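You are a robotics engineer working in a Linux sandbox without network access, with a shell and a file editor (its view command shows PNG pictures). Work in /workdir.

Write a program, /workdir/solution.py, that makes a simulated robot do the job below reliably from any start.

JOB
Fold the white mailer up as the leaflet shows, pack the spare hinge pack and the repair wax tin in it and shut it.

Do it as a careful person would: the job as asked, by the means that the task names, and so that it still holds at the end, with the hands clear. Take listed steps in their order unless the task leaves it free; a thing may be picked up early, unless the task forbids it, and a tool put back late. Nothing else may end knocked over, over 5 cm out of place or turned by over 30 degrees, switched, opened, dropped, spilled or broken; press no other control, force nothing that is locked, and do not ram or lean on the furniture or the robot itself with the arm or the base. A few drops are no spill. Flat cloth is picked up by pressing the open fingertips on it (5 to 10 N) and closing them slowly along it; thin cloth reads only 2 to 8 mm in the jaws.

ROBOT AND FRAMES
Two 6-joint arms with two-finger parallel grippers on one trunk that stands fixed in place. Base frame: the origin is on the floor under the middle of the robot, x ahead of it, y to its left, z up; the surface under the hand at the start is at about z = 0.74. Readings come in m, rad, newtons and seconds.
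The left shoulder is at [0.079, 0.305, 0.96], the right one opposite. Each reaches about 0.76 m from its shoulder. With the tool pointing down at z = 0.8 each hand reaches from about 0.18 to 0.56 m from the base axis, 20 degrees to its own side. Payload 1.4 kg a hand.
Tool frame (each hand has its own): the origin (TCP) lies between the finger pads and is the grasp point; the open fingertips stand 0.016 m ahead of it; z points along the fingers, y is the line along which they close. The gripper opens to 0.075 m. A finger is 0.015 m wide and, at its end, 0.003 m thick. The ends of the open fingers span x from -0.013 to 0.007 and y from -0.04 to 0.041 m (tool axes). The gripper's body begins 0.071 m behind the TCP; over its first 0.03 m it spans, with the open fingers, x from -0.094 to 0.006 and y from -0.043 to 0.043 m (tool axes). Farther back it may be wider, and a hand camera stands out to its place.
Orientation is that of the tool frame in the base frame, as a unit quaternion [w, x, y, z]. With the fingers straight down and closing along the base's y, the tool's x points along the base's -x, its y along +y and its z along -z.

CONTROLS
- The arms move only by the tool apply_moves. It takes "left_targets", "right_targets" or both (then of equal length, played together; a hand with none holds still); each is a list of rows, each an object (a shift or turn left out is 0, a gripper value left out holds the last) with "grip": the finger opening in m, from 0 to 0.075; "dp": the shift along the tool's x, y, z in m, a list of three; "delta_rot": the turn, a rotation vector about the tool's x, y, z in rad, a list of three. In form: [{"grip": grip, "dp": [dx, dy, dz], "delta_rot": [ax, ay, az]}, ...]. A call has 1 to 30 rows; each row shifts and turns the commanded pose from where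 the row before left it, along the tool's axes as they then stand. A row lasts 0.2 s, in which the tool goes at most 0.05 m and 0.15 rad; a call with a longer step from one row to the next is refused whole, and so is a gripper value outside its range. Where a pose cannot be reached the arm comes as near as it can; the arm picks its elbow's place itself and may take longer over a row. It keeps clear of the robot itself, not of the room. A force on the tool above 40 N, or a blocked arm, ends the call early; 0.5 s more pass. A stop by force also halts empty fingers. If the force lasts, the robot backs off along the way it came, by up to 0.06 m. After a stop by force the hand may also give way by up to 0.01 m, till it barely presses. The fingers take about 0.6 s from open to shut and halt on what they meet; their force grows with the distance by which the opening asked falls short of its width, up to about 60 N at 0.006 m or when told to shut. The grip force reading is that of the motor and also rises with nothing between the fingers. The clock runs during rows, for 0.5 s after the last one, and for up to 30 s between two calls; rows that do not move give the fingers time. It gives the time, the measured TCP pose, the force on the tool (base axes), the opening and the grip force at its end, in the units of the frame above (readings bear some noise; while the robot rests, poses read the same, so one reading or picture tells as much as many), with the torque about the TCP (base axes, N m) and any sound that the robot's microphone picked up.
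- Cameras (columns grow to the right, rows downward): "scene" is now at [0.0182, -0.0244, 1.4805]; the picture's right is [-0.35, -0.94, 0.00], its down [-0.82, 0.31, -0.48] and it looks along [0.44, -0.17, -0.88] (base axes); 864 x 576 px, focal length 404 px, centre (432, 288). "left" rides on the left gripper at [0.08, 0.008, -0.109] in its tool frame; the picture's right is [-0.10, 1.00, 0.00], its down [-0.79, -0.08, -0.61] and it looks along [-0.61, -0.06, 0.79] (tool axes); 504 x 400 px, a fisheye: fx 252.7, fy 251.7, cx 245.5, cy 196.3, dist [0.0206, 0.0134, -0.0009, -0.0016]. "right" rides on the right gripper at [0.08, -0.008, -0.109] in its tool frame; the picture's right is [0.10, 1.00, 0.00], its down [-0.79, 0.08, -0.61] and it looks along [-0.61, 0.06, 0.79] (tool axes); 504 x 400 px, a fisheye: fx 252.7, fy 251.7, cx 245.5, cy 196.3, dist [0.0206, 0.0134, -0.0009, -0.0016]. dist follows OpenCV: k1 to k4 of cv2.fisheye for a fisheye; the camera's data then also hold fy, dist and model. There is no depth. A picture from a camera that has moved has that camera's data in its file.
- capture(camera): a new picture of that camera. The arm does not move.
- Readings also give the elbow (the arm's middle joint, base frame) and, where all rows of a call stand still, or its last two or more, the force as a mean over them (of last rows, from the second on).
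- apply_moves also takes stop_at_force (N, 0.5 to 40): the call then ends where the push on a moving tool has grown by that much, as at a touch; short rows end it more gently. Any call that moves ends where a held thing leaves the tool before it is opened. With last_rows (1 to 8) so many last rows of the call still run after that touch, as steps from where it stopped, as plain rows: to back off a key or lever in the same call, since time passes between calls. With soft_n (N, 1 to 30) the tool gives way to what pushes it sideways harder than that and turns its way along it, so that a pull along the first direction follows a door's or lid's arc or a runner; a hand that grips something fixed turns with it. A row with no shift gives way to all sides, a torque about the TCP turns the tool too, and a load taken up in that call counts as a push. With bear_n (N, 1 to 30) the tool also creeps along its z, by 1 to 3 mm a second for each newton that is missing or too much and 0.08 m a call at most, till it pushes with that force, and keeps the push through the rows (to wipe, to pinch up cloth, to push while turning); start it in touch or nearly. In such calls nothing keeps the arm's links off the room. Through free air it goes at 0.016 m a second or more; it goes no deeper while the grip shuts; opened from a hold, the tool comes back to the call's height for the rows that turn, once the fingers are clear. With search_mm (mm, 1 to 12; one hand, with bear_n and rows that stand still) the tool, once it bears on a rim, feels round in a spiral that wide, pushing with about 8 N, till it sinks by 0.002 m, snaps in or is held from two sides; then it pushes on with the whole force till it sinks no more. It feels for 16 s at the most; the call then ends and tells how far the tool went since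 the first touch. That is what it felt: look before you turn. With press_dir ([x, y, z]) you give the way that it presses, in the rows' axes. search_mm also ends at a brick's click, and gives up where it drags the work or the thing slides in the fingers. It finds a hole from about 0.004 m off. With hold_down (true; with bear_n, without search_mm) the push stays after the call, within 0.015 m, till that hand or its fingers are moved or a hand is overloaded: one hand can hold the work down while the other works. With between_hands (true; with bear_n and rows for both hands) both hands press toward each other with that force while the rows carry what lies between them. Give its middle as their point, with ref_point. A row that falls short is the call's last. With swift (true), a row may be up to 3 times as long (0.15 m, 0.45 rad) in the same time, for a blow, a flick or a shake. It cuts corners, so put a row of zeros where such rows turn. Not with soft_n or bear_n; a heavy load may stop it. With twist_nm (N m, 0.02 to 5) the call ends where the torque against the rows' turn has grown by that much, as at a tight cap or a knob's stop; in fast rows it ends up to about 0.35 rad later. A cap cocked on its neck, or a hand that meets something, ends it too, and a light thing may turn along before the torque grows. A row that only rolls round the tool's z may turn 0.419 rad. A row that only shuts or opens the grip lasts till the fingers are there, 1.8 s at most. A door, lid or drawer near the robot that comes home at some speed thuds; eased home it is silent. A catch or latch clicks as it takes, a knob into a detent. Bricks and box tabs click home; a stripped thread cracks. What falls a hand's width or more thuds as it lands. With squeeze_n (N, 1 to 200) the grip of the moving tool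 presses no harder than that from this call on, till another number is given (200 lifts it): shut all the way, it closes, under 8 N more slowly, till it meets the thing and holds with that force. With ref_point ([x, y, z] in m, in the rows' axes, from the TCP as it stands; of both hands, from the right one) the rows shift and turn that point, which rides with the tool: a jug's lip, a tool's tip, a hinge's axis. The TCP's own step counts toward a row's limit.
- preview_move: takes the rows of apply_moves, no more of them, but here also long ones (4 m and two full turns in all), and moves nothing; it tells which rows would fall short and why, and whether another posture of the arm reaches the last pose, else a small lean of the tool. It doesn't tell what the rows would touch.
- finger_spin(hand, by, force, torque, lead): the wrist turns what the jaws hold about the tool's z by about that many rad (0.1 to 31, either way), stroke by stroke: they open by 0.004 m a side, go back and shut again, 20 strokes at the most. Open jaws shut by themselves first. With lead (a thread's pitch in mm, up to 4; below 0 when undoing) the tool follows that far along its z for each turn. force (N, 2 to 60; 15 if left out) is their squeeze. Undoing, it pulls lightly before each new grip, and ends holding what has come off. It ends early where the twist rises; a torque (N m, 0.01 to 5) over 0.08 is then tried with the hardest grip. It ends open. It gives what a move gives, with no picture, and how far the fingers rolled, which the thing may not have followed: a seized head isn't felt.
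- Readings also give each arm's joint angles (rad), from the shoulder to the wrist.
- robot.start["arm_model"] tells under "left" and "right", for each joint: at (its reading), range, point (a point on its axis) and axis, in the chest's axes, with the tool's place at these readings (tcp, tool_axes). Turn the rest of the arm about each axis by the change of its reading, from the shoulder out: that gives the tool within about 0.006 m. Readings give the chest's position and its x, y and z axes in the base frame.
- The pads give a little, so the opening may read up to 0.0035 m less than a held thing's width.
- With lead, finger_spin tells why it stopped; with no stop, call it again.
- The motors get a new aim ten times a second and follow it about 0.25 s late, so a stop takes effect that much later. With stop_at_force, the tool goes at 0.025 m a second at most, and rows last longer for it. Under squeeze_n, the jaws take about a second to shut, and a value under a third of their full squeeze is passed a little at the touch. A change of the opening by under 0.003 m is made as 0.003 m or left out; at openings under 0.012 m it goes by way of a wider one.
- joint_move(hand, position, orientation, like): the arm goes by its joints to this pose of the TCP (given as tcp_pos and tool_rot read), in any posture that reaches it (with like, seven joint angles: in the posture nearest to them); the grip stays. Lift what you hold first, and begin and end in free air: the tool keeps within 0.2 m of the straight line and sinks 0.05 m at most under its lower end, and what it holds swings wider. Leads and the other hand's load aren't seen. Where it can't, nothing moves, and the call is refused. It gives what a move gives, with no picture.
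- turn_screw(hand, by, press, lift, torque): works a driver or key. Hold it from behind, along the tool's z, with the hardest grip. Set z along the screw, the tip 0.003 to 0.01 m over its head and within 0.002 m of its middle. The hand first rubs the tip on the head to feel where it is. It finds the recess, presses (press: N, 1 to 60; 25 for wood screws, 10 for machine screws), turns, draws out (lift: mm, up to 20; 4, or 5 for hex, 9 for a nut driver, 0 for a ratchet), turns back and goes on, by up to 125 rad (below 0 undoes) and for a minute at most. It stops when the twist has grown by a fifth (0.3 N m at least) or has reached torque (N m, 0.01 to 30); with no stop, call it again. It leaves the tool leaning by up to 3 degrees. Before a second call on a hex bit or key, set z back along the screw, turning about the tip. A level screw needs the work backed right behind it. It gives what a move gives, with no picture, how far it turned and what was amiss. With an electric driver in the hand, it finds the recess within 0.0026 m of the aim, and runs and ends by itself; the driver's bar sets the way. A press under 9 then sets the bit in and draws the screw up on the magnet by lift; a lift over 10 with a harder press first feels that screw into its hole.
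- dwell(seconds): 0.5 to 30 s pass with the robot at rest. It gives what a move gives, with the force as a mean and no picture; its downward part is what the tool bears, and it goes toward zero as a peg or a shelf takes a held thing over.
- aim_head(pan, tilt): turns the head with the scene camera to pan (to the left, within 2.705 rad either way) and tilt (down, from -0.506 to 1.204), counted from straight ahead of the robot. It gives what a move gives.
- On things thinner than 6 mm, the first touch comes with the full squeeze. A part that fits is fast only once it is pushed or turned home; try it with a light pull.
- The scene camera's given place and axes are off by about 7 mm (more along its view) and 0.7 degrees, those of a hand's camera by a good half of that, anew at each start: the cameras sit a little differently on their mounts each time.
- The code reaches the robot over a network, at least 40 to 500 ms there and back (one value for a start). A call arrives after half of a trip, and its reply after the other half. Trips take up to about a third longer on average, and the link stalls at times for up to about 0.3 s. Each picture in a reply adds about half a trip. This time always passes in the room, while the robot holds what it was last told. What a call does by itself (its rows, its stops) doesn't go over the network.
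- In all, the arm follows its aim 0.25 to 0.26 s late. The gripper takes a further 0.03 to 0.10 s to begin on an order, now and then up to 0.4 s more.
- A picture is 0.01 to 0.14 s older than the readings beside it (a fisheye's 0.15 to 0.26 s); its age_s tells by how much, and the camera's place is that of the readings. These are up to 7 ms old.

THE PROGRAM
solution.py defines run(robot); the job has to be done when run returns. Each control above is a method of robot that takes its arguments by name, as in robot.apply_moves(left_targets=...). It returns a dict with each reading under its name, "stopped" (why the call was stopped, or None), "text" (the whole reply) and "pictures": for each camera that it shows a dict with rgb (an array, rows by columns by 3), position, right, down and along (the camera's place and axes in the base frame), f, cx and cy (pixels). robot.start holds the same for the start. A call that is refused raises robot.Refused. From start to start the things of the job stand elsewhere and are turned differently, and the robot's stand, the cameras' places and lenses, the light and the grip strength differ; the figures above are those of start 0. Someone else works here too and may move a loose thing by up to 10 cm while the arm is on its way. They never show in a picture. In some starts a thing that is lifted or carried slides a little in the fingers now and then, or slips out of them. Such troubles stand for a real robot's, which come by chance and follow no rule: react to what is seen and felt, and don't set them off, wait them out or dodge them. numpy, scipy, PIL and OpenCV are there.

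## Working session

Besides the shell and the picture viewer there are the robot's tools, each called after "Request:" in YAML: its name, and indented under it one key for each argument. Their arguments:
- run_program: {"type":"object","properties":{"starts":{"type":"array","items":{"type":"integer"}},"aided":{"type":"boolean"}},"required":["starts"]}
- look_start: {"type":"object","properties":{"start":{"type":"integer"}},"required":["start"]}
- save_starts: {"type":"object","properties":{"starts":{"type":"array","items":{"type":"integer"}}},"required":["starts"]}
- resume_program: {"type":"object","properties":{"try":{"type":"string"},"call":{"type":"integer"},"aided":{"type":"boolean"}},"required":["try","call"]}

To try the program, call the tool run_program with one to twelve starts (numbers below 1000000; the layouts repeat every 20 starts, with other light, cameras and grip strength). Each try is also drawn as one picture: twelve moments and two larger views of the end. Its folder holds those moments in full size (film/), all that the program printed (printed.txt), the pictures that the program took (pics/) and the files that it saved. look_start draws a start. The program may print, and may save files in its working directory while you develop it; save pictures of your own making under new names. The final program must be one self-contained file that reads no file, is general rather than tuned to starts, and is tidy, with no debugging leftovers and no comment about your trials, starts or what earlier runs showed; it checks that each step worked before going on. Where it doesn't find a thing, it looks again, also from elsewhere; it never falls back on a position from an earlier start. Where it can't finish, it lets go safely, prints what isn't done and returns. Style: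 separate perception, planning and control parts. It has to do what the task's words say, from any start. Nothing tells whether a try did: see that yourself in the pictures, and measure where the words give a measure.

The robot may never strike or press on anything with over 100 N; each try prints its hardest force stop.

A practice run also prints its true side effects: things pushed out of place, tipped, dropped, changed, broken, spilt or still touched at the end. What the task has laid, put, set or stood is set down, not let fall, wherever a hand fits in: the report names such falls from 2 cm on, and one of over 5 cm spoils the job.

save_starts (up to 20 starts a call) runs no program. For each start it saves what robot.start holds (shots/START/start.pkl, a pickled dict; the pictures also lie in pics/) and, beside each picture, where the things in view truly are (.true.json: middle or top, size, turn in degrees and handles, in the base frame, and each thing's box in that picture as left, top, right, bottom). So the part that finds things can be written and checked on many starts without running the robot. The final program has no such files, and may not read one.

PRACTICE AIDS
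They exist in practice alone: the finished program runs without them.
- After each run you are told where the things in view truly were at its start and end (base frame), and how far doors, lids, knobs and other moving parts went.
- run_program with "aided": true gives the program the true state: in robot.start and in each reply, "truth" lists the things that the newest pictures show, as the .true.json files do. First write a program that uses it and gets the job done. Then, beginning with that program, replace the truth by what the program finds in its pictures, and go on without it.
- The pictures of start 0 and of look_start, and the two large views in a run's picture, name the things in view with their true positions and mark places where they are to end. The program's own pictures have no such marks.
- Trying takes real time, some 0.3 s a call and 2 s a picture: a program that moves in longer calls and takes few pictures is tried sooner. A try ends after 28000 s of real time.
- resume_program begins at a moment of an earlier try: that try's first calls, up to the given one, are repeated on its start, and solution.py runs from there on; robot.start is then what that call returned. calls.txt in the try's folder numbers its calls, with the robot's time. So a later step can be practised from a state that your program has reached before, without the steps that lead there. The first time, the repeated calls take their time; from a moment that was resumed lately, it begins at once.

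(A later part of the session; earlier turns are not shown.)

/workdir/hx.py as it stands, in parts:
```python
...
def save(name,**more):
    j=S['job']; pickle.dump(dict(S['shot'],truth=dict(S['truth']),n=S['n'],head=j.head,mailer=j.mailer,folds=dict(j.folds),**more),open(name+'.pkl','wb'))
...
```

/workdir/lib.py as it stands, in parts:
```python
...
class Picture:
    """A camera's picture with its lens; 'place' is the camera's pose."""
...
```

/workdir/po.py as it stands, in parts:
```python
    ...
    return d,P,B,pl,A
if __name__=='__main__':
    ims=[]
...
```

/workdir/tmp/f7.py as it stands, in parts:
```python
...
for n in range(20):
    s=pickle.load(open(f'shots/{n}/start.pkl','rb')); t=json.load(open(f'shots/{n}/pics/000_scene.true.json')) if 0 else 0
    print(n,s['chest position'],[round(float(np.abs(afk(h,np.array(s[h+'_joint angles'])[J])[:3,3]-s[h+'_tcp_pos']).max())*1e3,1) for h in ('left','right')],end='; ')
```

```bash
cd /workdir; cat src/g_job.py
```

```text
# ----------------------------------------------------------------------- job

class Job:
    def __init__(self, robot):
        self.body = Body(robot)
        self.hands = self.body.hands
        self.head = self.blind = self.mailer = None
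        self.folds = dict.fromkeys(PANELS, 0.0)
        self.locked = ["base"]

    # Coming and going

    def go(self, posture_angles, *names):
        self.body.move({name: posture(self.hands[name].arm, posture_angles, None) for name in names}, pace=0.045)

    def park(self, *names):
        self.go(PARKED, *names)
        for name in names:
            self.body.anchor(name)

    def back_off(self, name):
        """Let a hand relax and let go, and draw it back along its fingers or, failing that, upward."""
        hand = self.hands[name]
        for upward in (False, True):
            here = hand.here()
            ways = [here.moved(UP * distance if upward else behind(here, distance)) for distance in (0.09, 0.05, 0.02)]
            try:
                if hand.width > hand.grip + 0.001:
                    pinching_much = hand.grip < 0.006 < hand.width
                    opened = here.moved(0, grip=0.075 if pinching_much else hand.width + 0.02)
                    self.body.move({name: [here, opened]}, pace=0.015, wait=3)
                away = next((aim for aim in ways if hand.arm.readings_for(aim.tool) is not None), here)
                return self.body.move({name: [here, away]}, pace=0.015)
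            except Trouble as trouble:
                print(f"on the way back, {trouble}")

    def retire(self, name, *postures):
        """Bring a hand from its work to its parking place."""
        self.back_off(name)
        for posture_angles in (*postures, PARKED, PARKED):
            try:
                self.go(posture_angles, name)
                if posture_angles == PARKED:
                    return self.body.anchor(name)
            except Trouble as trouble:
                print(f"on the way back, {trouble}")
        raise Trouble(f"the {name} hand can't be parked")

    @contextmanager
    def using(self, name, *way_back):
        """Whatever befalls a hand's work, the hand is parked afterwards; pictures then tell what was achieved."""
        try:
            yield
        except Trouble as trouble:
            print(trouble)
        finally:
            self.retire(name, *way_back)

    def site(self, side):
        return Site(self.mailer, side, self.folds)

    def work(self, *steps):
        """Follow steps, each a hand's name, its plan and what the plan needs; then park the hands, the last first."""
        with ExitStack() as parking:
            busy = set()
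            for name, plan, *needs in steps:
                if name not in busy:
                    busy.add(name)
                    parking.enter_context(self.using(name, READY))
                    self.go(READY, name)
                self.body.play(name, plan(self.site(name), *needs))

    # Looking

    def look(self):
        picture = self.body.picture("scene")
        if self.head is not None:
            picture.place = self.head
        return picture

    def look_from(self, name):
        hand, picture = self.hands[name], self.body.picture(name)
        picture.place = hand.tool() @ inverse(hand.arm.tool(hand.q)) @ picture.place @ nudge(hand.arm.errors[12:])
        return picture

    def find_blank(self):
        for _ in range(2):
            found = locate_blank(self.look())
            if found:
                self.mailer = found[0]
                return found[1]
            self.park(*SIDES)
        raise Trouble("the flat mailer isn't in sight")

    def survey(self):
        """Use the flat blank as a gauge for the head camera and for both arms."""
        for _ in range(3):
            self.head = self.find_blank()
            blank, good = self.mailer, True
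            for name, hand in self.hands.items():
                views = []
                for q in LOOKOUTS:
                    self.body.move({name: posture(hand.arm, q)}, pace=0.045, wait=2)
                    views.append(HandView(self.body.picture(name), hand.q, hand.ways))
                self.park(name)
                good &= calibrate_arm(hand.arm, views, blank) >= 5
            self.find_blank()
            if good and np.abs(difference(blank, self.mailer)).max() < 0.004:
                return self.centre_frame()
        raise Trouble("the arms could not be gauged against the flat mailer")

    def centre_frame(self):
        """Shift the head camera's frame onto the arms' readings, by which the robot keeps clear of its trunk."""
        arms, q = [hand.arm for hand in self.hands.values()], np.array(READY)
        shift = np.mean([(arm.tool(q) - arm.true_tool(q))[:3, 3] for arm in arms], axis=0) * [1, 1, 0]
        self.head, self.mailer = pose(place=shift) @ self.head, pose(place=shift) @ self.mailer
        for arm in arms:
            arm.errors[6:9] += shift

    def find(self, thing):
        for _ in range(2):
            found = find_thing(self.look(), thing)
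            if found is not None:
                return found
            self.park(*SIDES)
        raise Trouble(f"the {thing.name} isn't in sight")

    def observe(self, *guesses, **loose):
        """See where the mailer is and how it is folded; guesses are likely new folds, loose gives their ranges."""
        free = [name for name in self.folds if name not in self.locked]
        guesses = [{**self.folds, **guess} for guess in (*guesses, {})]
        self.mailer, self.folds = follow_mailer(self.look(), self.blind, self.mailer, guesses, loose, free)

    def observe_lid(self):
        """From above, a lid that stands ajar looks much like a shut one; so a hand looks from the side."""
        shapes, loose = ((90, 98), (70, 108), (48, 58), (0, 45)), {"lid": (0, 93), "tuck": (30, 110)}
        guesses = [{**self.folds, "back": 90, "lid": lid, "tuck": tuck} for lid, tuck in shapes]
        self.observe(*guesses)
        with self.using("right", READY):
            self.go(READY, "right")
            self.body.play("right", side_view(self.site("right")))
            picture = self.look_from("right")
            dark = picture.rgb.max(axis=2) < 0.4 * np.percentile(picture.rgb, 95)
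            self.folds = follow_mailer(picture, dark, self.mailer, guesses, loose, list(loose))[1]

    # Making room

    def slide(self, name, start, end, force):
        """Press a fingertip on something and draw it over the bench."""
        hand, way = self.hands[name], unit(end - start)
        first, last = (from_above(hand.arm, point) for point in (start, end))
        if first is None or last is None:
            raise Trouble(f"{np.round(start, 3)} is out of reach")
        pull = force * (0.35 * way - UP)
        with self.using(name):
            self.body.play(name, press(first, force, UP * 0.04))
            self.body.play(name, [Move([first.moved(0, push=pull), last.moved(0, push=pull)], pace=0.012)])
            for _ in range(6):
                short = np.clip((end - hand.tip()) @ way, 0, 0.02)
                if short > 0.003:
                    last = last.moved(way * short, push=pull)
                    self.body.move({name: last}, pace=0.012, wait=1)

    def swing_blank(self, angle):
        name, aims = plan_swing({name: hand.arm for name, hand in self.hands.items()}, self.mailer, angle)
        back = unit(aims[-2].point - aims[-1].point) * 0.008
        with self.using(name):
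            self.body.play(name, arrive(aims[0], UP * 0.04) + [
                Move([aims[0].moved(0, push=-2 * UP)] + aims[1:], pace=0.012),
                Move([aims[-1].moved(back, push=np.zeros(3))], wait=0)])

    def set_aside(self, thing, leeway=0.035):
        """Slide a thing out of the mailer's way, to where its hand can take it. Returns its pose."""
        spot, height = np.array([0.41, -0.43 * SIDES[thing.hand], BENCH]), UP * thing.size[2]
        for _ in range(5):
            place = self.find(thing)
            if np.abs(place[:3, 3] - spot).max() < leeway:
                return place
            self.slide(thing.hand, place[:3, 3] + height, spot + height, 5)
        raise Trouble(f"the {thing.name} could not be moved aside")

    def square_blank(self):
        """Slide and turn the flat blank until it lies before the robot with its lid pointing away."""
        target = WALL_PLACES["front"]
        for _ in range(30):
            self.find_blank()
            middle, angle = carry(self.mailer, BLANK_MIDDLE), wrap(yaw_of(target) - yaw_of(self.mailer))
            straight = abs(angle) < 0.05
            spot = carry(target, BLANK_MIDDLE) if abs(angle) < 0.3 else TURNING_SPOT
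            if np.linalg.norm(middle - spot) > (0.009 if straight else 0.022):
                self.slide("right" if middle[1] < 0 else "left", middle + UP * CARD / 1000, spot + UP * CARD / 1000, 14)
            elif not straight:
                self.swing_blank(angle)
            else:
                return
        raise Trouble("the flat mailer could not be brought into place")

    def prepare(self):
        self.body.call("aim_head", pan=0, tilt=1.1)
        self.park(*SIDES)
        self.survey()
        first = self.mailer
        for thing in (PACK, TIN):
            self.set_aside(thing)
        self.square_blank()
        if np.linalg.norm(carry(first, BLANK_MIDDLE) - carry(self.mailer, BLANK_MIDDLE)) > 0.1:
            self.survey()
        self.blind = blind_spots(self.look(), self.mailer)
        self.observe()

    # Folding

    def keep_in_place(self, target=BOX_PLACE, leeway=0.012):
        """Take the mailer to the target if it stands off it: by its front wall, once that is up."""
        for _ in range(4):
            off = difference(target, self.mailer)
            if np.linalg.norm(off[:2]) < leeway and abs(off[5]) < 6.5 * leeway:
                return
            if self.folds["front"] > 55:
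                self.work(("left", hold_front_wall, target))
                self.observe(front=(60, 105))
            else:
                self.square_blank()
                self.observe()
        raise Trouble("the mailer could not be brought into place")

    def stand_wall(self, wall):
        lift_hold, push_hold = (("left", hold_flat, *table[wall]) for table in (LIFT_HOLD, PUSH_HOLD))
        push = {"front": push_front_wall, "back": push_back_wall}[wall]
        guesses = [{"base": 0, wall: angle} for angle in (86, 50, 20, 0)]
        guesses += [{"base": angle, wall: angle} for angle in range(8, 36, 3) if wall == "back"]
        top, pushed = 154, False
        for _ in range(8):
            angle = self.folds[wall]
            if angle > 83:
                return
            if self.folds["base"] == 0:
                self.keep_in_place(WALL_PLACES[wall], 0.015 if angle < 9 else 0.03)
            if angle < 9:
                self.work(lift_hold, ("right", lift_wall, wall))
            else:
                if pushed and angle < 70:
                    self.work(lift_hold, ("right", flatten_ear, wall, angle, 50))
                top, pushed = min(top + 5 * (angle > 70), 164), True
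                self.work(push_hold, ("right", push, top))
            self.observe(*guesses, **{f"{side}_{wall}_ear": (-60, 30) for side in SIDES if pushed}, **{wall: (0, 110)})
        raise Trouble(f"the {wall} wall doesn't stand")

    def fold_ear(self, side, wall):
        ear, push = f"{side}_{wall}_ear", {"front": push_front_ear, "back": push_back_ear}[wall]
        top = 168
        for _ in range(5):
            self.keep_in_place()
            self.work((OTHER[side], hold_front_wall), (side, push, top))
            self.observe({ear: 93}, back=(60, 100), **{ear: (-45, 125)})
            if self.folds[ear] > 80:
                return
            top = min(top + 4 * (self.folds[ear] > 65), 176)
        raise Trouble(f"the {side} {wall} ear doesn't stay in")

    def straighten_back(self):
        for _ in range(2):
            if self.folds["back"] < 83:
                self.work(("left", straighten_back_wall))
                self.observe({"back": 86}, back=(60, 100))

    def observe_side(self, side):
        """Whether a side stands rolled; if it doesn't, the folds tell how far it has sprung back."""
        outer, top, inner = (f"{side}_{part}" for part in ("outer", "top", "inner"))
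        shapes = ((90, 84, 96), (50, 55, 52), (50, 55, 25), (50, 55, 5), (45, 3, 3))
        self.observe(*(dict(zip((outer, top, inner), shape)) for shape in shapes), **{outer: (0, 90), inner: (0, 105)})
        return self.folds[outer] > 80

    def fold_side(self, side):
        outer, top, inner = flap = [f"{side}_{part}" for part in ("outer", "top", "inner")]
        other, clicks = OTHER[side], self.body.clicks
        for _ in range(10):
            if self.folds[outer] > 80:
                self.work((side, lock_side))
            else:
                if side == "right":
                    self.straighten_back()
                self.keep_in_place()
                if sum(self.folds[part] for part in flap) < 14:
                    self.work((other, hold_front_wall), (other, tip_box, 7), (side, lift_side), (other, tip_box, 0))
                    self.observe({outer: 8, top: 15, inner: 4}, **{outer: (0, 45)})
                    continue
                self.work((other, hold_floor), (side, roll_side), (other, leave_floor), (side, pinch_side))
            if self.observe_side(side):
                self.work((side, seat_side))
                if self.observe_side(side) and self.body.clicks - clicks >= 2:
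                    walls = [*flap, f"{side}_front_ear", f"{side}_back_ear"]
                    self.folds.update(dict.fromkeys(walls, 90.0))
                    self.locked += walls
                    return self.observe()
        raise Trouble(f"the {side} side's tabs didn't click home")

    # Packing

    def in_box(self, thing):
        place = find_thing(self.look(), thing, BENCH + CARD / 1000, self.mailer[:3, 3], hidden=0.035)
        return place is not None and np.all(np.abs(self.site("right").local(place[:3, 3])[:2]) < (85, 50))

    def fetch(self, thing, place):
        """Take a thing into the box, once the hand's own camera has seen it lie still."""
        name, hand = thing.hand, self.hands[thing.hand]
        for _ in range(3):
            around = grasp(hand.arm, place, thing)
            self.body.move({name: around.moved(UP * 0.05, free=True)}, pace=0.04, wait=2)
            before, place = place, find_thing(self.look_from(name), thing, near=place[:3, 3])
            if place is None:
                raise Trouble(f"the {thing.name} is no longer under the hand")
            if np.linalg.norm(place[:3, 3] - before[:3, 3]) < 0.012:
                break
        try:
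            self.body.play(name, put_in(self.site(name), around, thing))
        except Trouble:
            height = hand.tip()[2] - BENCH
            if thing.in_jaws[0] < hand.width < thing.in_jaws[1] and height > 0.02:
                self.body.move({name: hand.here().moved(UP * (0.11 - height))}, squeeze_n=GENTLE)
                self.body.play(name, put_aside(self.site(name)))
            raise

    def pack(self, thing):
        for _ in range(4):
            self.keep_in_place()
            place = self.set_aside(thing, 0.06)
            with self.using(thing.hand, READY):
                self.fetch(thing, place)
            self.observe()
            if self.in_box(thing):
                return
        raise Trouble(f"the {thing.name} isn't in the mailer")

    # Shutting

    def fold_wing(self, side):
        wing, top = side + "_wing", 170
        for _ in range(5):
            self.keep_in_place()
            self.work((OTHER[side], hold_front_wall), (side, push_wing, top))
            self.observe({wing: 93}, **{wing: (-10, 125)})
            if self.folds[wing] > 86:
                return
            top = min(top + 4 * (self.folds[wing] > 70), 177)
        raise Trouble(f"the lid's {side} wing doesn't stay in")

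    def fold_tuck(self):
        for top in (83, 85, 90):
            self.keep_in_place()
            self.work(("left", hold_side_wall), ("right", bend_tuck, top))
            self.observe({"tuck": 45}, tuck=(-10, 80))
            if self.folds["tuck"] > 35:
                return
        raise Trouble("the tuck flap doesn't stay bent")

    def shut(self):
        for _ in range(4):
            if self.folds["lid"] < 20:
                self.keep_in_place()
            if self.folds["lid"] > 66:
                self.work(("right", press_lid, min(self.folds["lid"], 85)))
            else:
                self.work(("left", hold_side_wall), ("right", shut_lid))
            self.observe_lid()
            if self.folds["lid"] > 86:
                return
        raise Trouble("the lid doesn't stay shut")

    def stages(self):
        """The job's stages in their order, each with its name."""
        yield "laying the blank out", self.prepare
        for wall in ("front", "back"):
            yield f"standing the {wall} wall up", partial(self.stand_wall, wall)
        for side in SIDES:
            for wall in ("back", "front"):
                yield f"folding the {side} {wall} ear in", partial(self.fold_ear, side, wall)
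        for side in SIDES:
            yield f"rolling the {side} side", partial(self.fold_side, side)
        for thing in (PACK, TIN):
            yield f"packing the {thing.name}", partial(self.pack, thing)
        for side in ("left", "right"):
            yield f"folding the lid's {side} wing in", partial(self.fold_wing, side)
        yield "bending the tuck flap", self.fold_tuck
        yield "shutting the lid", self.shut


def run(robot):
    job = Job(robot)
    for name, stage in job.stages():
        try:
            stage()
        except Trouble as trouble:
            print(f"Not done, from {name} on: {trouble}")
            return
    print("The mailer is folded, packed and shut.")
```

```bash
cd /workdir; cat src/d_watch.py; sed -n 1,400p src/f_plans.py | grep -n "def " ; python - <<'E'
from PIL import Image
ims=[Image.open(f'runs/088_start106/pics/{n}_right.png') for n in (887,908,929,951)]
m=Image.new('RGB',(1008*1,800))
for i,im in enumerate(ims): m.paste(im,((i%2)*504,(i//2)*400))
m=m.resize((1512,1200),Image.LANCZOS); m.save('tmp/m.png')
E
```

```text
def whiteness(picture):
    """+1 where the picture has the hue of the card and -1 where it has that of the bench."""
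    def hue(rgb):
        return np.log((rgb[..., 2] + 8.0) / (rgb[..., 0] + 8.0))

    around = picture.from_above(np.arange(0.26, 0.66, 0.004), np.arange(-0.33, 0.33, 0.004), BENCH)
    bench, card = np.percentile(hue(around), [20, 92])
    return np.clip(3 * (gaussian_filter(hue(picture.rgb), 0.6) - (card + bench) / 2) / (card - bench), -1, 1)


def silhouette(picture, place, folds, scale=1):
    """The mailer's mask in the picture, enlarged by scale, and the part of the picture that it covers."""
    poses = panel_poses(folds)
    faces = [carry(poses[name], [(*corner, CARD / 2) for corner in panel.corners]) for name, panel in PANELS.items()]
    pixels = (picture.pixels(carry(place, np.vstack(faces) / 1000)) + 0.5) * scale - 0.5
    size = np.array(picture.blue.shape[::-1]) * scale
    low, high = (np.clip(corner, 0, size - 1).astype(int) for corner in (pixels.min(axis=0), pixels.max(axis=0) + 2))
    mask = np.zeros((high - low + 1)[::-1], np.uint8)
    for face in np.split(pixels - low, np.cumsum([len(face) for face in faces[:-1]])):
        cv2.fillConvexPoly(mask, np.round(face * 16).astype(np.int32), 1, shift=4)
    return mask, np.s_[low[1]:high[1] + 1, low[0]:high[0] + 1]


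def seen_edges(picture, place, folds):
    """Where white card is seen to end: by panel, points (flat mm) with their neighbours along and beside the edge.

    Also tells, for all of them in turn, whether the card's dark cut face shows there.
    """
    poses, eye = panel_poses(folds), carry(inverse(place), picture.place[:3, 3]) * 1000
    edges, tests = [], []
    for name, (points, outward, cut) in RIMS.items():
        view = unit(carry(inverse(poses[name]), eye) - points)
        points, along = points * [1, 1, view[0, 2] > 0], np.cross(UP, outward)
        beside = unit(np.cross(along, view)) * np.sign(view[0, 2])
        edges.append(np.stack([points, points + along, points + beside]))
        tests.append((carry(poses[name], points - outward + view), carry(poses[name], points + 5 * beside),
                      cut & (np.sum(view * outward, axis=1) > 0.35)))
    inside, outside, dark = map(np.concatenate, zip(*tests))
    hits = nearest_card(poses, eye, np.vstack([inside, outside])).reshape(2, -1)
    shown = (hits[0] > 1) & (dark | np.isinf(hits[1]))
    parts = np.split(shown, np.cumsum([edge.shape[1] for edge in edges]))
    return {name: edge[:, keep] for name, edge, keep in zip(RIMS, edges, parts)}, dark[shown]


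def edge_pixels(picture, place, folds, edges):
    poses = panel_poses(folds)
    folded = np.concatenate([carry(poses[name], flat) for name, flat in edges.items()], axis=1)
    return picture.pixels(carry(place, folded / 1000))


def fit_mailer(picture, place, folds, names, widths):
    """The pose and the named folds, from near ones, that lay the mailer's edges on the picture's."""
    def state(v):
        return place @ nudge([v[0], v[1], 0, 0, 0, v[2]]), {**folds, **{n: folds[n] + a for n, a in zip(names, v[3:])}}

    edges, _ = seen_edges(picture, place, folds)
    spread = [0.01, 0.01, 0.06] + [5] * len(names)
    return state(fit_edges(picture, lambda v: edge_pixels(picture, *state(v), edges), spread, widths).values)


def blind_spots(picture, blank):
    """Where the picture is as white as the card, but isn't the flat blank."""
    blind = (whiteness(picture) > -0.3).astype(np.uint8)
    mask, part = silhouette(picture, blank, {})
    blind[part] &= 1 - cv2.dilate(mask, np.ones((7, 7)))
    return blind


def match_measures(picture, blind):
    """Two measures of how well a pose with its folds suits the picture: by silhouette, and by dark cut edges."""
    white = cv2.resize((whiteness(picture) * (1 - blind)).astype(np.float32), None, fx=3, fy=3)
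    darker = 1 - picture.blue / cv2.morphologyEx(picture.blue, cv2.MORPH_CLOSE, np.ones((5, 5)))
    ridge = np.clip(cv2.dilate(gaussian_filter(darker, 0.6), np.ones((2, 2))) / 0.2, 0, 1)

    def covered(place, folds):
        mask, part = silhouette(picture, place, folds, 3)
        return np.sum(white[part] * mask) / 9

    def lined(place, folds):
        edges, dark = seen_edges(picture, place, folds)
        pixels = edge_pixels(picture, place, folds, edges)[:, dark]
        normals, scale = edge_normals(pixels)
        found = map_coordinates(ridge, (pixels[0] + 0.7 * normals + 0.5).T[::-1], order=1)
        return 12 * scale @ (found - 0.4)

    return covered, lined


def follow_mailer(picture, blind, place, guesses, loose, free):
    """The mailer's pose and folds.

    guesses are folds that it may have now, loose gives the ranges of those in doubt, and free names all that can move.
    """
    covered, lined = match_measures(picture, blind)

    def score(state):
        return covered(*state) + lined(*state)

    def slide(place, folds):
        ways = [sign * way for way in np.diag([1, 1, 0, 0, 0, 6])[[0, 1, 5]] for sign in (1, -1)]
        best, step = covered(place, folds), 0.016
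        while step > 0.0009:
            near = [place @ nudge(way * step) for way in ways]
            values = [covered(moved, folds) for moved in near]
            if max(values) > best:
                best, place = max(values), near[np.argmax(values)]
            else:
                step /= 2
        return place, folds

    def scan(place, folds):
        for name, (low, high) in loose.items():
            place, folds = max(((place, {**folds, name: a}) for a in np.arange(low, high + 1, 3.0)), key=score)
        return place, folds

    likely = sorted((slide(place, folds) for folds in guesses), key=score)[-3:]
    state = max((scan(*state) for state in (*likely, slide(*scan(place, guesses[0])))), key=score)
    for _ in range(2):
        state = fit_mailer(picture, *scan(*slide(*state)), free, (2, 1.5, 1, 1))
    return state


8:def hold_flat(site, point, tilts, force, camera=(0.4, -1, 0)):
12:def on_floor(site):
17:def hold_floor(site):
22:def leave_floor(site):
27:def hold_side_wall(site):
33:def on_front_wall(site, angle, grip=0.0, force=0):
37:def hold_front_wall(site, target=None):
50:def tip_box(site, angle):
60:def pry_ear(site, y, tilt):
64:    def at(x, z, push=(0, 0, 0)):
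67:    def on_arc(angle):
81:def lift_wall(site, wall):
86:    def on_ear(angle, x, grip=0.0, ear_angle=bend):
101:def flatten_ear(site, wall, angle, bend):
105:    def on_ear(ear_angle, force=0):
114:def push_front_wall(site, top):
116:    def on_wall(angle, share=1.0, effort=0):
132:def push_back_wall(site, top):
134:    def on_wall(angle, share=1.0, aside=0, effort=0):
154:def ear_push(panel, angle):
158:def push_front_ear(site, top):
159:    def on_ear(angle, share=1):
172:def push_back_ear(site, top):
174:    def on_ear(angle, share=1):
192:def straighten_back_wall(site):
194:    def on_ear(wall, ear, grip=0.0, force=0):
206:def on_flap(site, outer, rolled=0, share=1):
220:def raise_flap(site, start, end, rolled=0):
228:def lift_side(site):
235:def regain_side(site):
237:    def on_outer(angle, tilts, force, grip=0.072):
249:def astride(site, grip, z, force=0):
254:def roll_side(site):
265:def pinch_side(site):
270:    def lightly(z, force=0, grip=0.0, **more):
279:def lock_side(site):
280:    def around(z):
286:def seat_side(site):
296:def grasp(arm, place, thing):
303:def put_in(site, around, thing):
305:    def over(point, force=0, grip=0.0):
308:    def holding(aims, **more):
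321:def put_aside(site):
323:    def over(x, z, force=0, grip=0.0):
332:def push_wing(site, top):
334:    def on_wing(angle, share=1, effort=0):
356:def bend_tuck(site, top):
360:    def on_tuck(angle, grip=0.0, short=0):
372:def shut_lid(site):
374:    def fork(lid, tuck, off=0, effort=6):
394:def press_lid(site, start):
395:    def on_lid(angle, force):
```

View /workdir/tmp/m.png

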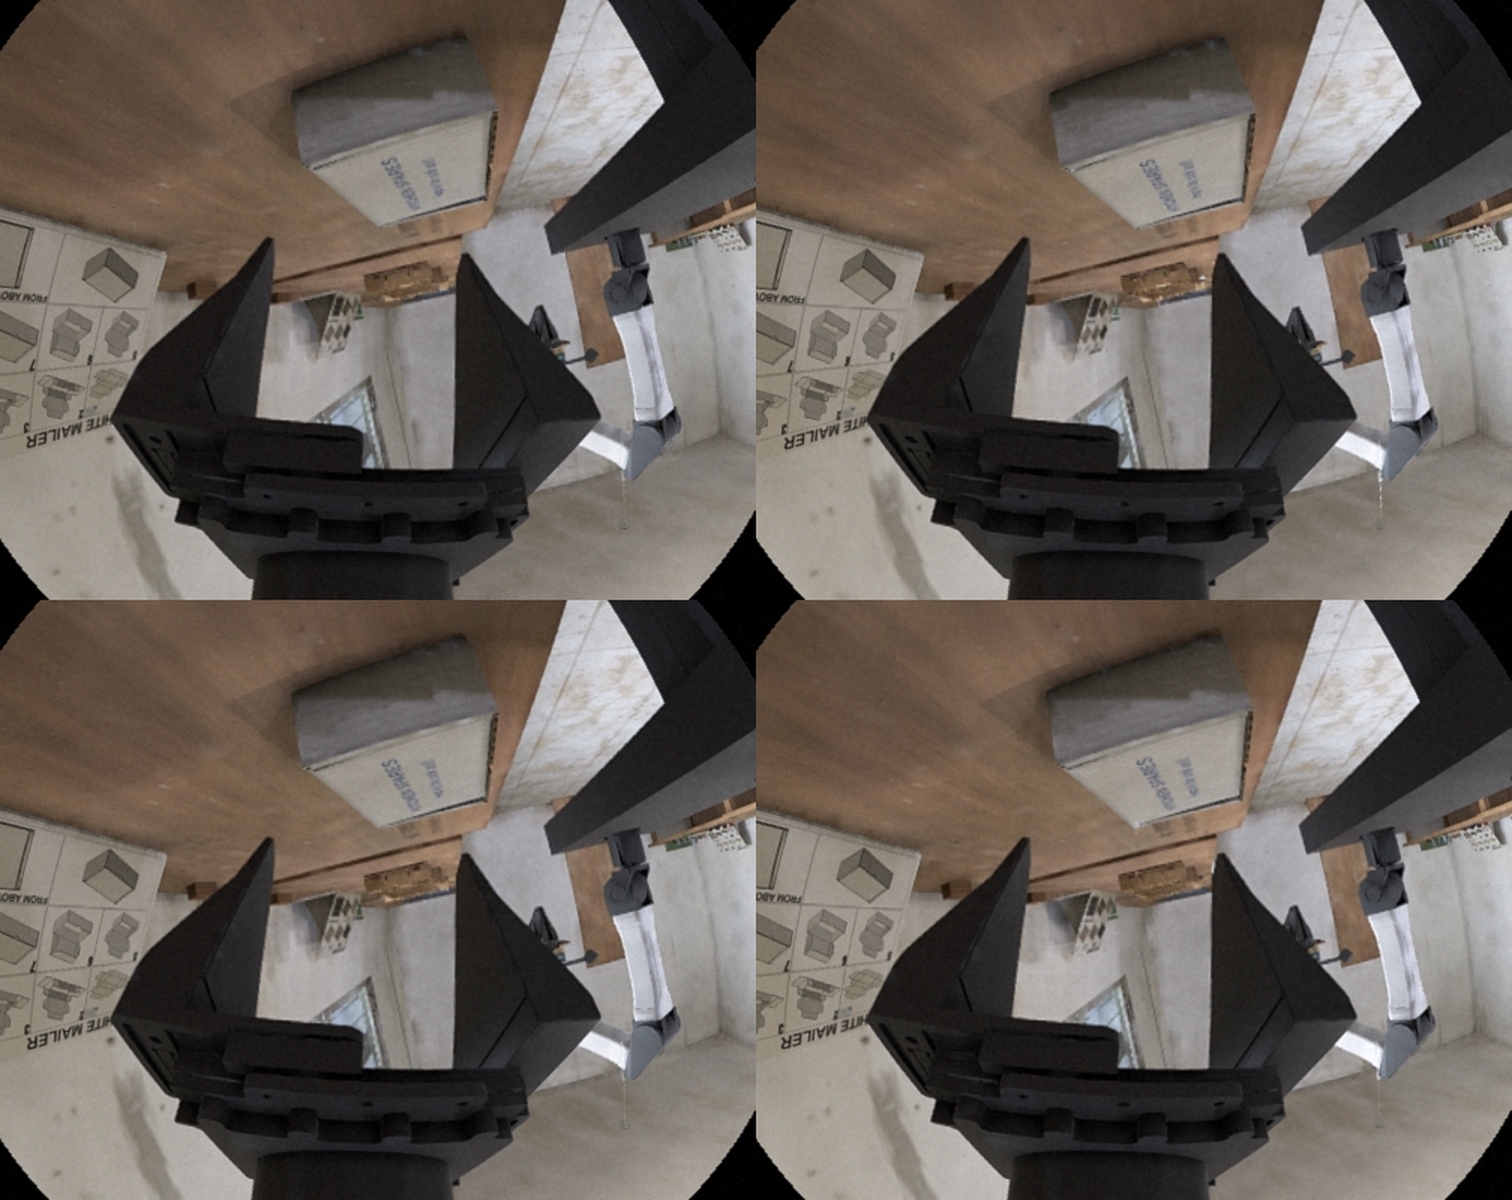

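```bash
cd /workdir; python - <<'E'
from PIL import Image, ImageDraw
import glob,os
rows=[]
W=378;H=300
m=Image.new('RGB',(W*5,H*4))
for k,s in enumerate(range(100,110)):
    d=f'runs/088_start{s}/pics'
    fs=sorted(glob.glob(d+'/*_right.png'),key=lambda f:int(os.path.basename(f).split('_')[0]))
    sc=sorted(glob.glob(d+'/*_scene.png'),key=lambda f:int(os.path.basename(f).split('_')[0]))
    print(s,[os.path.basename(f) for f in fs[-4:]],[os.path.basename(f) for f in sc[-4:]])
    im=Image.open(fs[-1]).crop((130,0,382,200)).resize((W,H),Image.LANCZOS)
    ImageDraw.Draw(im).text((5,5),str(s),fill='yellow')
    m.paste(im,((k%5)*W,(k//5)*2*H))
    im=Image.open(sc[-4] if s!=106 else sc[-7]).crop((370,190,496,290)).resize((W,H),Image.LANCZOS)
    m.paste(im,((k%5)*W,(k//5)*2*H+H))
m.save('tmp/m.png')
E
sed -n 350,420p src/f_plans.py
```

```text
100 ['172_right.png', '175_right.png', '652_right.png', '804_right.png'] ['705_scene.png', '739_scene.png', '761_scene.png', '801_scene.png']
101 ['179_right.png', '182_right.png', '640_right.png', '797_right.png'] ['697_scene.png', '732_scene.png', '755_scene.png', '794_scene.png']
102 ['024_right.png', '026_right.png', '725_right.png', '883_right.png'] ['782_scene.png', '819_scene.png', '841_scene.png', '880_scene.png']
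103 ['024_right.png', '027_right.png', '642_right.png', '797_right.png'] ['698_scene.png', '735_scene.png', '757_scene.png', '794_scene.png']
104 ['268_right.png', '270_right.png', '738_right.png', '908_right.png'] ['830_scene.png', '853_scene.png', '868_scene.png', '905_scene.png']
105 ['176_right.png', '178_right.png', '723_right.png', '887_right.png'] ['777_scene.png', '812_scene.png', '834_scene.png', '884_scene.png']
106 ['887_right.png', '908_right.png', '929_right.png', '951_right.png'] ['884_scene.png', '905_scene.png', '926_scene.png', '948_scene.png']
107 ['143_right.png', '145_right.png', '649_right.png', '804_right.png'] ['705_scene.png', '739_scene.png', '761_scene.png', '801_scene.png']
108 ['288_right.png', '290_right.png', '776_right.png', '951_right.png'] ['846_scene.png', '882_scene.png', '905_scene.png', '948_scene.png']
109 ['024_right.png', '027_right.png', '642_right.png', '821_right.png'] ['738_scene.png', '761_scene.png', '778_scene.png', '818_scene.png']
            Move([on_wing(angle, effort=3) for angle in degrees_between(now, 105, 15)], slack=0.02),
            *(Move([on_wing(angle)], pace=0.006) for angle in (120, 135, 150)),
            Move([on_wing(160), on_wing(top)], pace=0.004, wait=2),
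            Move([on_wing(140, 0), on_wing(110, 0), last, last.moved(site.shift(40, -15, 20))], pace=0.015)]


def bend_tuck(site, top):
    """Pinch the tuck flap by its corner and turn it about its crease."""
    slant, now = 63, site.folds["tuck"]

    def on_tuck(angle, grip=0.0, short=0):
        point = (66 + short * sin(slant), 293 + short * cos(slant), CARD / 2)
        along, camera = (-sin(slant), -cos(slant), 0), (-cos(slant), sin(slant), 0)
        return site.aim_on(site.panel("tuck", tuck=angle), point, along, camera, grip=grip)

    outside, rest = on_tuck(now, 0.05, 90).moved(0, free=True), 0.55 * top
    return [Move([outside, on_tuck(now, 0.05, 20), on_tuck(now, 0.05)], pace=0.03, settle=True),
            Move([on_tuck(now)], wait=3, jaws=CARD_IN_JAWS),
            Move([on_tuck(angle) for angle in degrees_between(now, top, 15)], pace=0.008),
            Move([on_tuck(rest + 18), on_tuck(rest + 2), on_tuck(rest, 0.035), on_tuck(rest, 0.035, 40)], pace=0.012)]


def shut_lid(site):
    """The open fingers fork over lid and tuck flap, steer the flap in behind the front wall and press the lid home."""
    def fork(lid, tuck, off=0, effort=6):
        folds = dict(back=ramp(lid, [0, 15], [site.folds["back"], 91]), lid=lid, tuck=tuck)
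        panel, point = site.panel("lid", **folds), carry(site.panel("tuck", **folds), (-10, 303, -1 - off))
        tilt, slant = ramp(tuck, [62, 75, 110], [0, 7, 27]), ramp(lid, [0, 50], [32, 22])
        across = Y * cos(tilt) + UP * sin(tilt)
        grip = 72
        if lid > 20 and effort:
            grip = min(grip, (carry(panel, (0, 200, -1)) - point) @ panel[:3, 2] / (across @ panel[:3, 2]))
        push = (0, ramp(lid, [20, 45, 57], [-0.8, 1, 3]), ramp(lid, [0, 45], [-1.5, -2])) if effort else (0, 0, 0)
        return site.aim(point, np.cross(across, X) * cos(slant) - X * sin(slant), X, push, grip / 1000, -Y, effort)

    lid, tuck = site.folds["lid"], site.folds["tuck"]
    first = fork(lid, tuck, off=15, effort=0)
    way = ((5, tuck + 5), (18, tuck + 10), (32, tuck / 2 + 37), (42, 66), (48, 75), (52, 86),
           (54, 98), (56, 110), (60, 111), (64, 111), (68, 110))
    return [Move([first.moved(site.shift(100, -20, 50), free=True), first.moved(UP * 0.03), first], pace=0.03),
            Move([fork(*step) for step in way if step[0] > min(lid, 45) and step[1] > min(tuck, 105)], slack=0.012),
            *press_lid(site, 68)[2:]]


def press_lid(site, start):
    def on_lid(angle, force):
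        point = carry(site.panel("lid", back=90, lid=angle), (-10, 232, -1))
        return site.aim(point, lean(-22, ramp(angle, [68, 78, 90], [20, 10, 5])), X, -force * UP, 0.072, Y)

    steps = ((start, 3), (78, 4), (90, 5), (92, 12), (92, 0))
    return arrive(on_lid(start, 0), UP * 0.04) + [
        Move([on_lid(max(angle, start), force)], pace=0.006) for angle, force in steps]


def side_view(site):
    """The hand's camera looks across the box, where a lid that stands ajar shows against the bench."""
    aim = site.aim((190, 20, 160), lean(-48, 5), (1, -0.35, 0), grip=0.075)
    return [Move([aim.moved(0, free=True)], pace=0.04, wait=3)]
```

View /workdir/tmp/m.png

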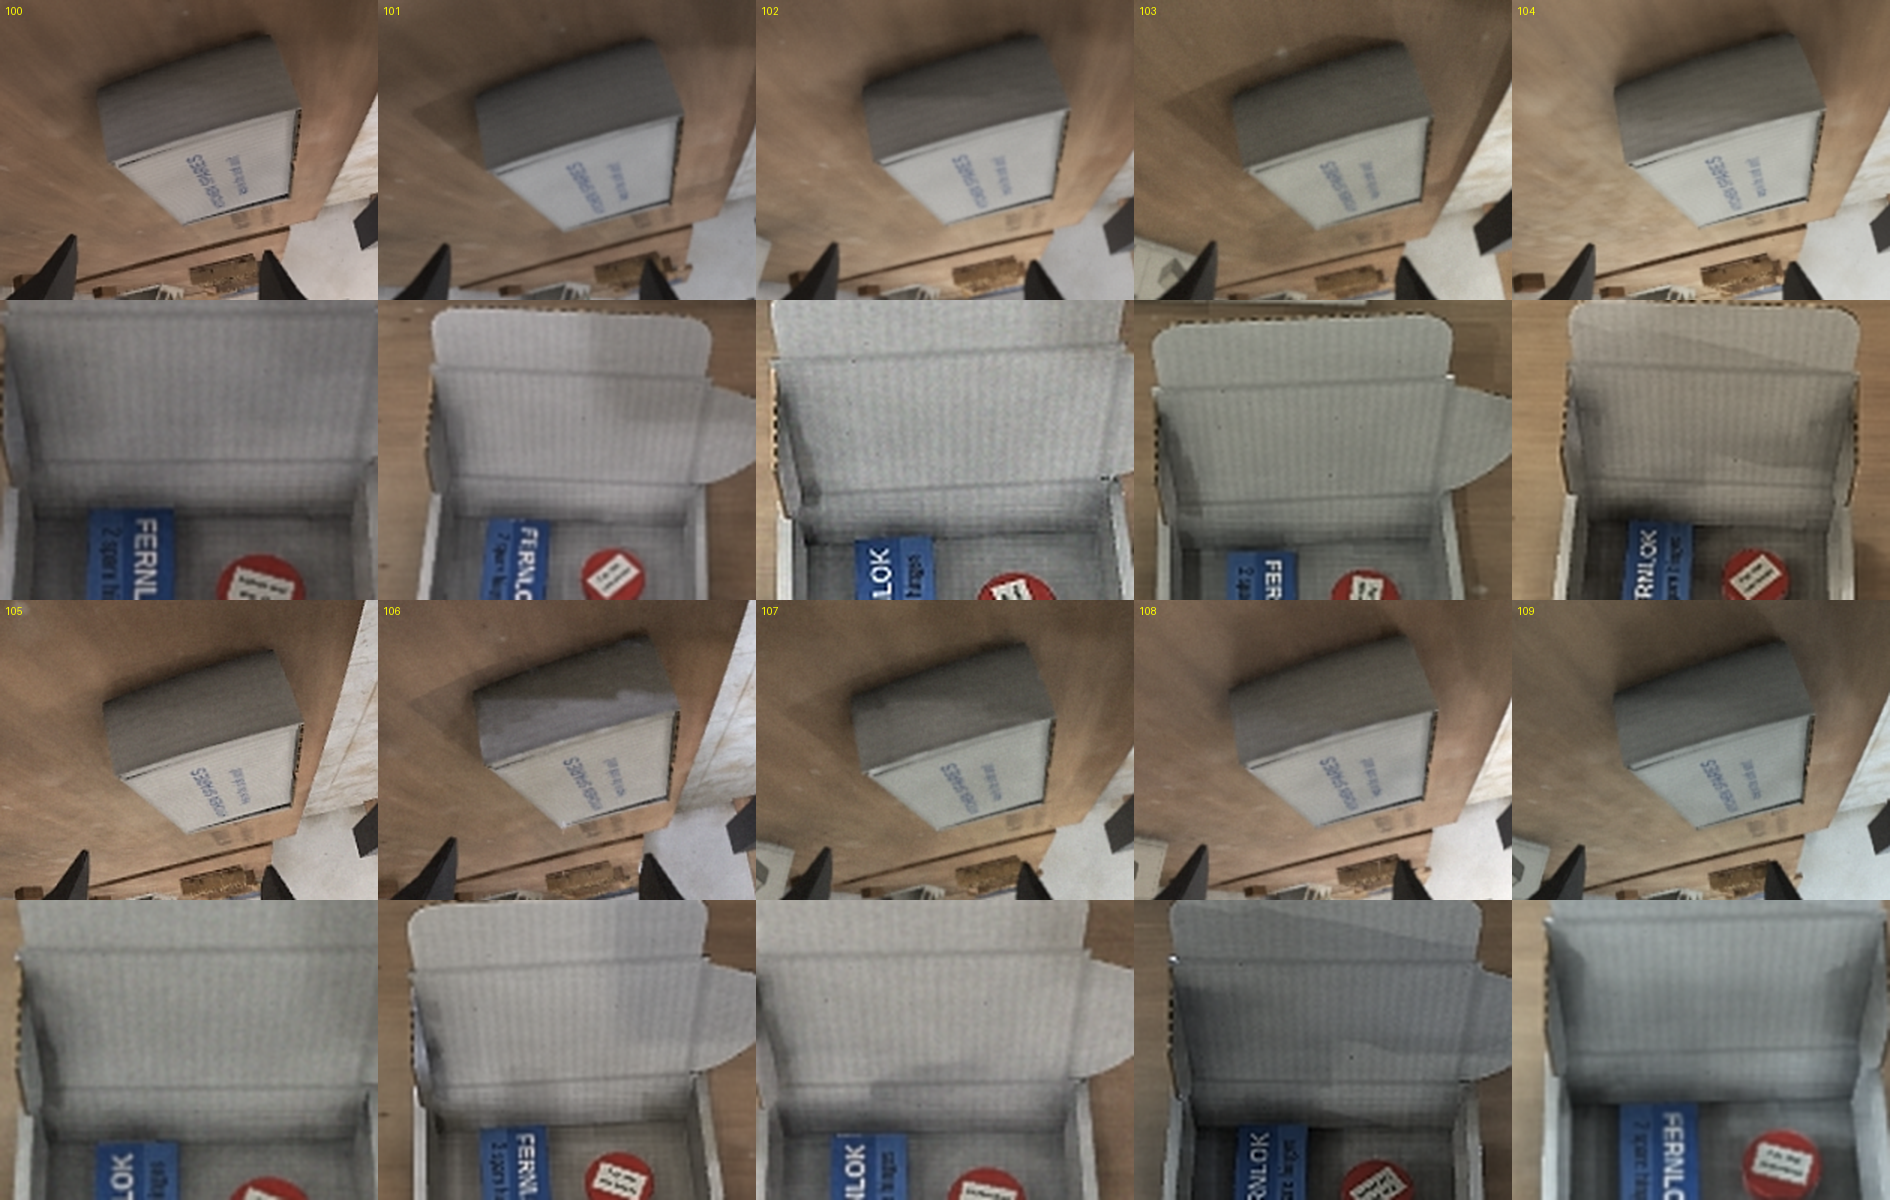

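```bash
cd /workdir; sed -n 1,80p src/d_perception.py; cat runs/088_start106/pics/887_right.json; grep -n "BOX_PLACE" src/*.py | head -3; grep -n "def picture" -A14 src/e_control.py; ls runs | wc -l
```

```text
# ---------------------------------------------------------------- perception

class Picture:
    """A camera's picture with its lens; 'place' is the camera's pose."""

    def __init__(self, shot):
        self.rgb = np.asarray(shot["rgb"])
        self.place = pose(axes(shot["along"], shot["right"]), shot["position"])
        self.focal = np.array([shot["f"], shot.get("fy", shot["f"])])
        self.centre = np.array([shot["cx"], shot["cy"]])
        self.fisheye = shot["dist"] if shot.get("model") == "fisheye" else None
        # White card stands out best from wood and from its own brown cut edges in blue.
        self.blue = gaussian_filter(self.rgb[..., 2].astype(float), 0.7) + 25

    def pixels(self, points, place=None):
        p = carry(inverse(self.place if place is None else place), points)
        if self.fisheye is None:
            return self.centre + self.focal * p[..., :2] / np.maximum(p[..., 2:], 1e-3)
        radius = np.linalg.norm(p[..., :2], axis=-1, keepdims=True) + 1e-12
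        angle = np.arctan2(radius, p[..., 2:])
        bent = angle * np.polyval([*self.fisheye[::-1], 1], np.minimum(angle, 1.6) ** 2)
        return self.centre + self.focal * p[..., :2] * bent / radius

    def shows(self, pixels):
        inside = np.all((pixels > 4) & (pixels < np.array(self.blue.shape[::-1]) - 5), axis=-1)
        return inside if self.fisheye is None else inside & (np.linalg.norm(pixels - self.centre, axis=-1) < 265)

    def sample(self, pixels):
        return map_coordinates(self.blue, [pixels[..., 1], pixels[..., 0]], order=1, mode="nearest")

    def tint(self):
        """The light's colour, judged from the bright, nearly grey parts of the picture."""
        rgb = self.rgb[::3, ::3].reshape(-1, 3).astype(float) + 1
        grey = rgb[(rgb.min(axis=1) > 0.72 * rgb.max(axis=1)) & (rgb.max(axis=1) < 250) & (rgb.min(axis=1) > 70)]
        return np.median(grey / grey.mean(axis=1, keepdims=True), axis=0) if len(grey) > 200 else np.ones(3)

    def from_above(self, xs, ys, height):
        """The picture as it would lie on a level plane; rows follow xs and columns ys."""
        x, y = np.meshgrid(xs, ys, indexing="ij")
        pixels = self.pixels(np.stack([x, y, np.full_like(x, height)], -1)).astype(np.float32)
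        return cv2.remap(cv2.GaussianBlur(self.rgb, (0, 0), 0.6), pixels, None, cv2.INTER_LINEAR)


def edge_normals(pixels):
    """Outward unit normals of projected edges, and how many pixels a millimetre along them takes."""
    along = pixels[1] - pixels[0]
    normals = unit(along[:, ::-1] * [1, -1] + 1e-12)
    normals *= np.where(np.sum(normals * (pixels[2] - pixels[0]), axis=1) < 0, -1, 1)[:, None]
    return normals, np.linalg.norm(along, axis=1)


def nearest_steps(picture, pixels, normals, width):
    """How far along each normal the picture steps from bright to dark, and how surely."""
    offsets = np.arange(-3 * width - 2, 3 * width + 2.1, 0.5)
    level = picture.sample(pixels[:, None] + offsets[:, None] * normals[:, None])
    inner, outer, offsets = level[:, :-4], level[:, 4:], offsets[2:-2]
    step = np.clip(np.log(inner / outer) - 0.08, 0, 0.5) * (inner - outer) / np.percentile(picture.blue[::4, ::4], 90)
    weight = np.abs(step) ** 1.5 * np.exp(-0.5 * (offsets / width) ** 2)
    total = weight.sum(axis=1)
    return weight @ offsets / (total + 1e-9), total / (total + 0.02) * picture.shows(pixels)


@dataclass
class Fit:
    values: np.ndarray
    information: np.ndarray
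    matched: np.ndarray


def fit_edges(picture, project, spread, widths):
    """Find the values, near zero, for which project(values) lays a model's edges on the picture's."""
    values, prior = np.zeros(len(spread)), np.diag(np.asarray(spread, float) ** -2)
    for width in widths:
        pixels, moves = slopes(project, values)
        normals, scale = edge_normals(pixels)
        found, trust = nearest_steps(picture, pixels[0], normals, width)
        rows = np.einsum("ni,nij->nj", normals, moves[0])
        left = found
        for _ in range(4):
            weight = trust * np.minimum(1, scale / 0.8) / (1 + (left / (0.7 * width)) ** 2) / width ** 2
{"position": [0.3996, -0.3428, 0.9219], "right": [-0.9619, 0.1901, 0.1963], "down": [0.2056, 0.0304, 0.9782], "along": [0.18, 0.9813, -0.0683], "f": 252.7, "cx": 245.5, "cy": 196.3, "fy": 251.7, "dist": [0.0206, 0.0134, -0.0009, -0.0016], "model": "fisheye", "age_s": 0.249}src/f_planning.py:4:BOX_PLACE = on_bench(0.39, 0, -np.pi / 2)
src/g_job.py:213:    def keep_in_place(self, target=BOX_PLACE, leeway=0.012):
172:    def picture(self, camera):
173-        return Picture(self.call("capture", camera=camera)["pictures"][camera])
174-
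175-    def move(self, paths, pace=0.02, wait=0, **options):
176-        """Take each hand named in paths through its aims; pace is the longest step of one row."""
177-        paths = {name: path if isinstance(path, list) else [path] for name, path in paths.items()}
178-        steps = {name: [] for name in paths}
179-        for i in range(max(map(len, paths.values()))):
180-            aims = {name: path[min(i, len(path) - 1)] for name, path in paths.items()}
181-            count = max(self.hands[name].rows_needed(aim, pace) for name, aim in aims.items())
182-            for name, aim in aims.items():
183-                steps[name] += self.hands[name].commands(aim, count)
184-        self.send({name: s + s[-1:] * wait for name, s in steps.items()}, **options)
185-
186-    def play(self, name, moves):
133
```

```bash
cd /workdir; cat > tmp/sv.py <<'E'
import sys,glob,json,os
sys.path.insert(0,'/workdir')
import numpy as np
from PIL import Image
from lib import *
def load(f):
    d=json.load(open(f[:-4]+'.json')); d['rgb']=np.array(Image.open(f).convert('RGB')); return Picture(d)
def views():
    out=[]
    for j in sorted(glob.glob('runs/*/pics/*_right.json')):
        if j.endswith('.true.json'): continue
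        try: d=json.load(open(j))
        except Exception: continue
        if np.linalg.norm(np.array(d['position'])-[0.40,-0.343,0.922])<0.05 and np.dot(d['along'],[0.18,0.98,-0.07])>0.97 and os.path.exists(j[:-5]+'.png'): out.append(j[:-5]+'.png')
    return out
if __name__=='__main__':
    v=views(); print(len(v)); json.dump(v,open('tmp/sideviews.json','w'))
    from PIL import ImageDraw
    W,H=252,200; n=7
    m=Image.new('RGB',(W*n,H*((len(v)+n-1)//n)))
    for k,f in enumerate(v):
        im=Image.open(f).convert('RGB').crop((130,0,382,200)); ImageDraw.Draw(im).text((3,3),f"{k} "+f[5:].replace('/pics/',' ')[:-10],fill='yellow'); m.paste(im,((k%n)*W,(k//n)*H))
    m.save('tmp/m.png')
E
python tmp/sv.py
```

```text
39
```

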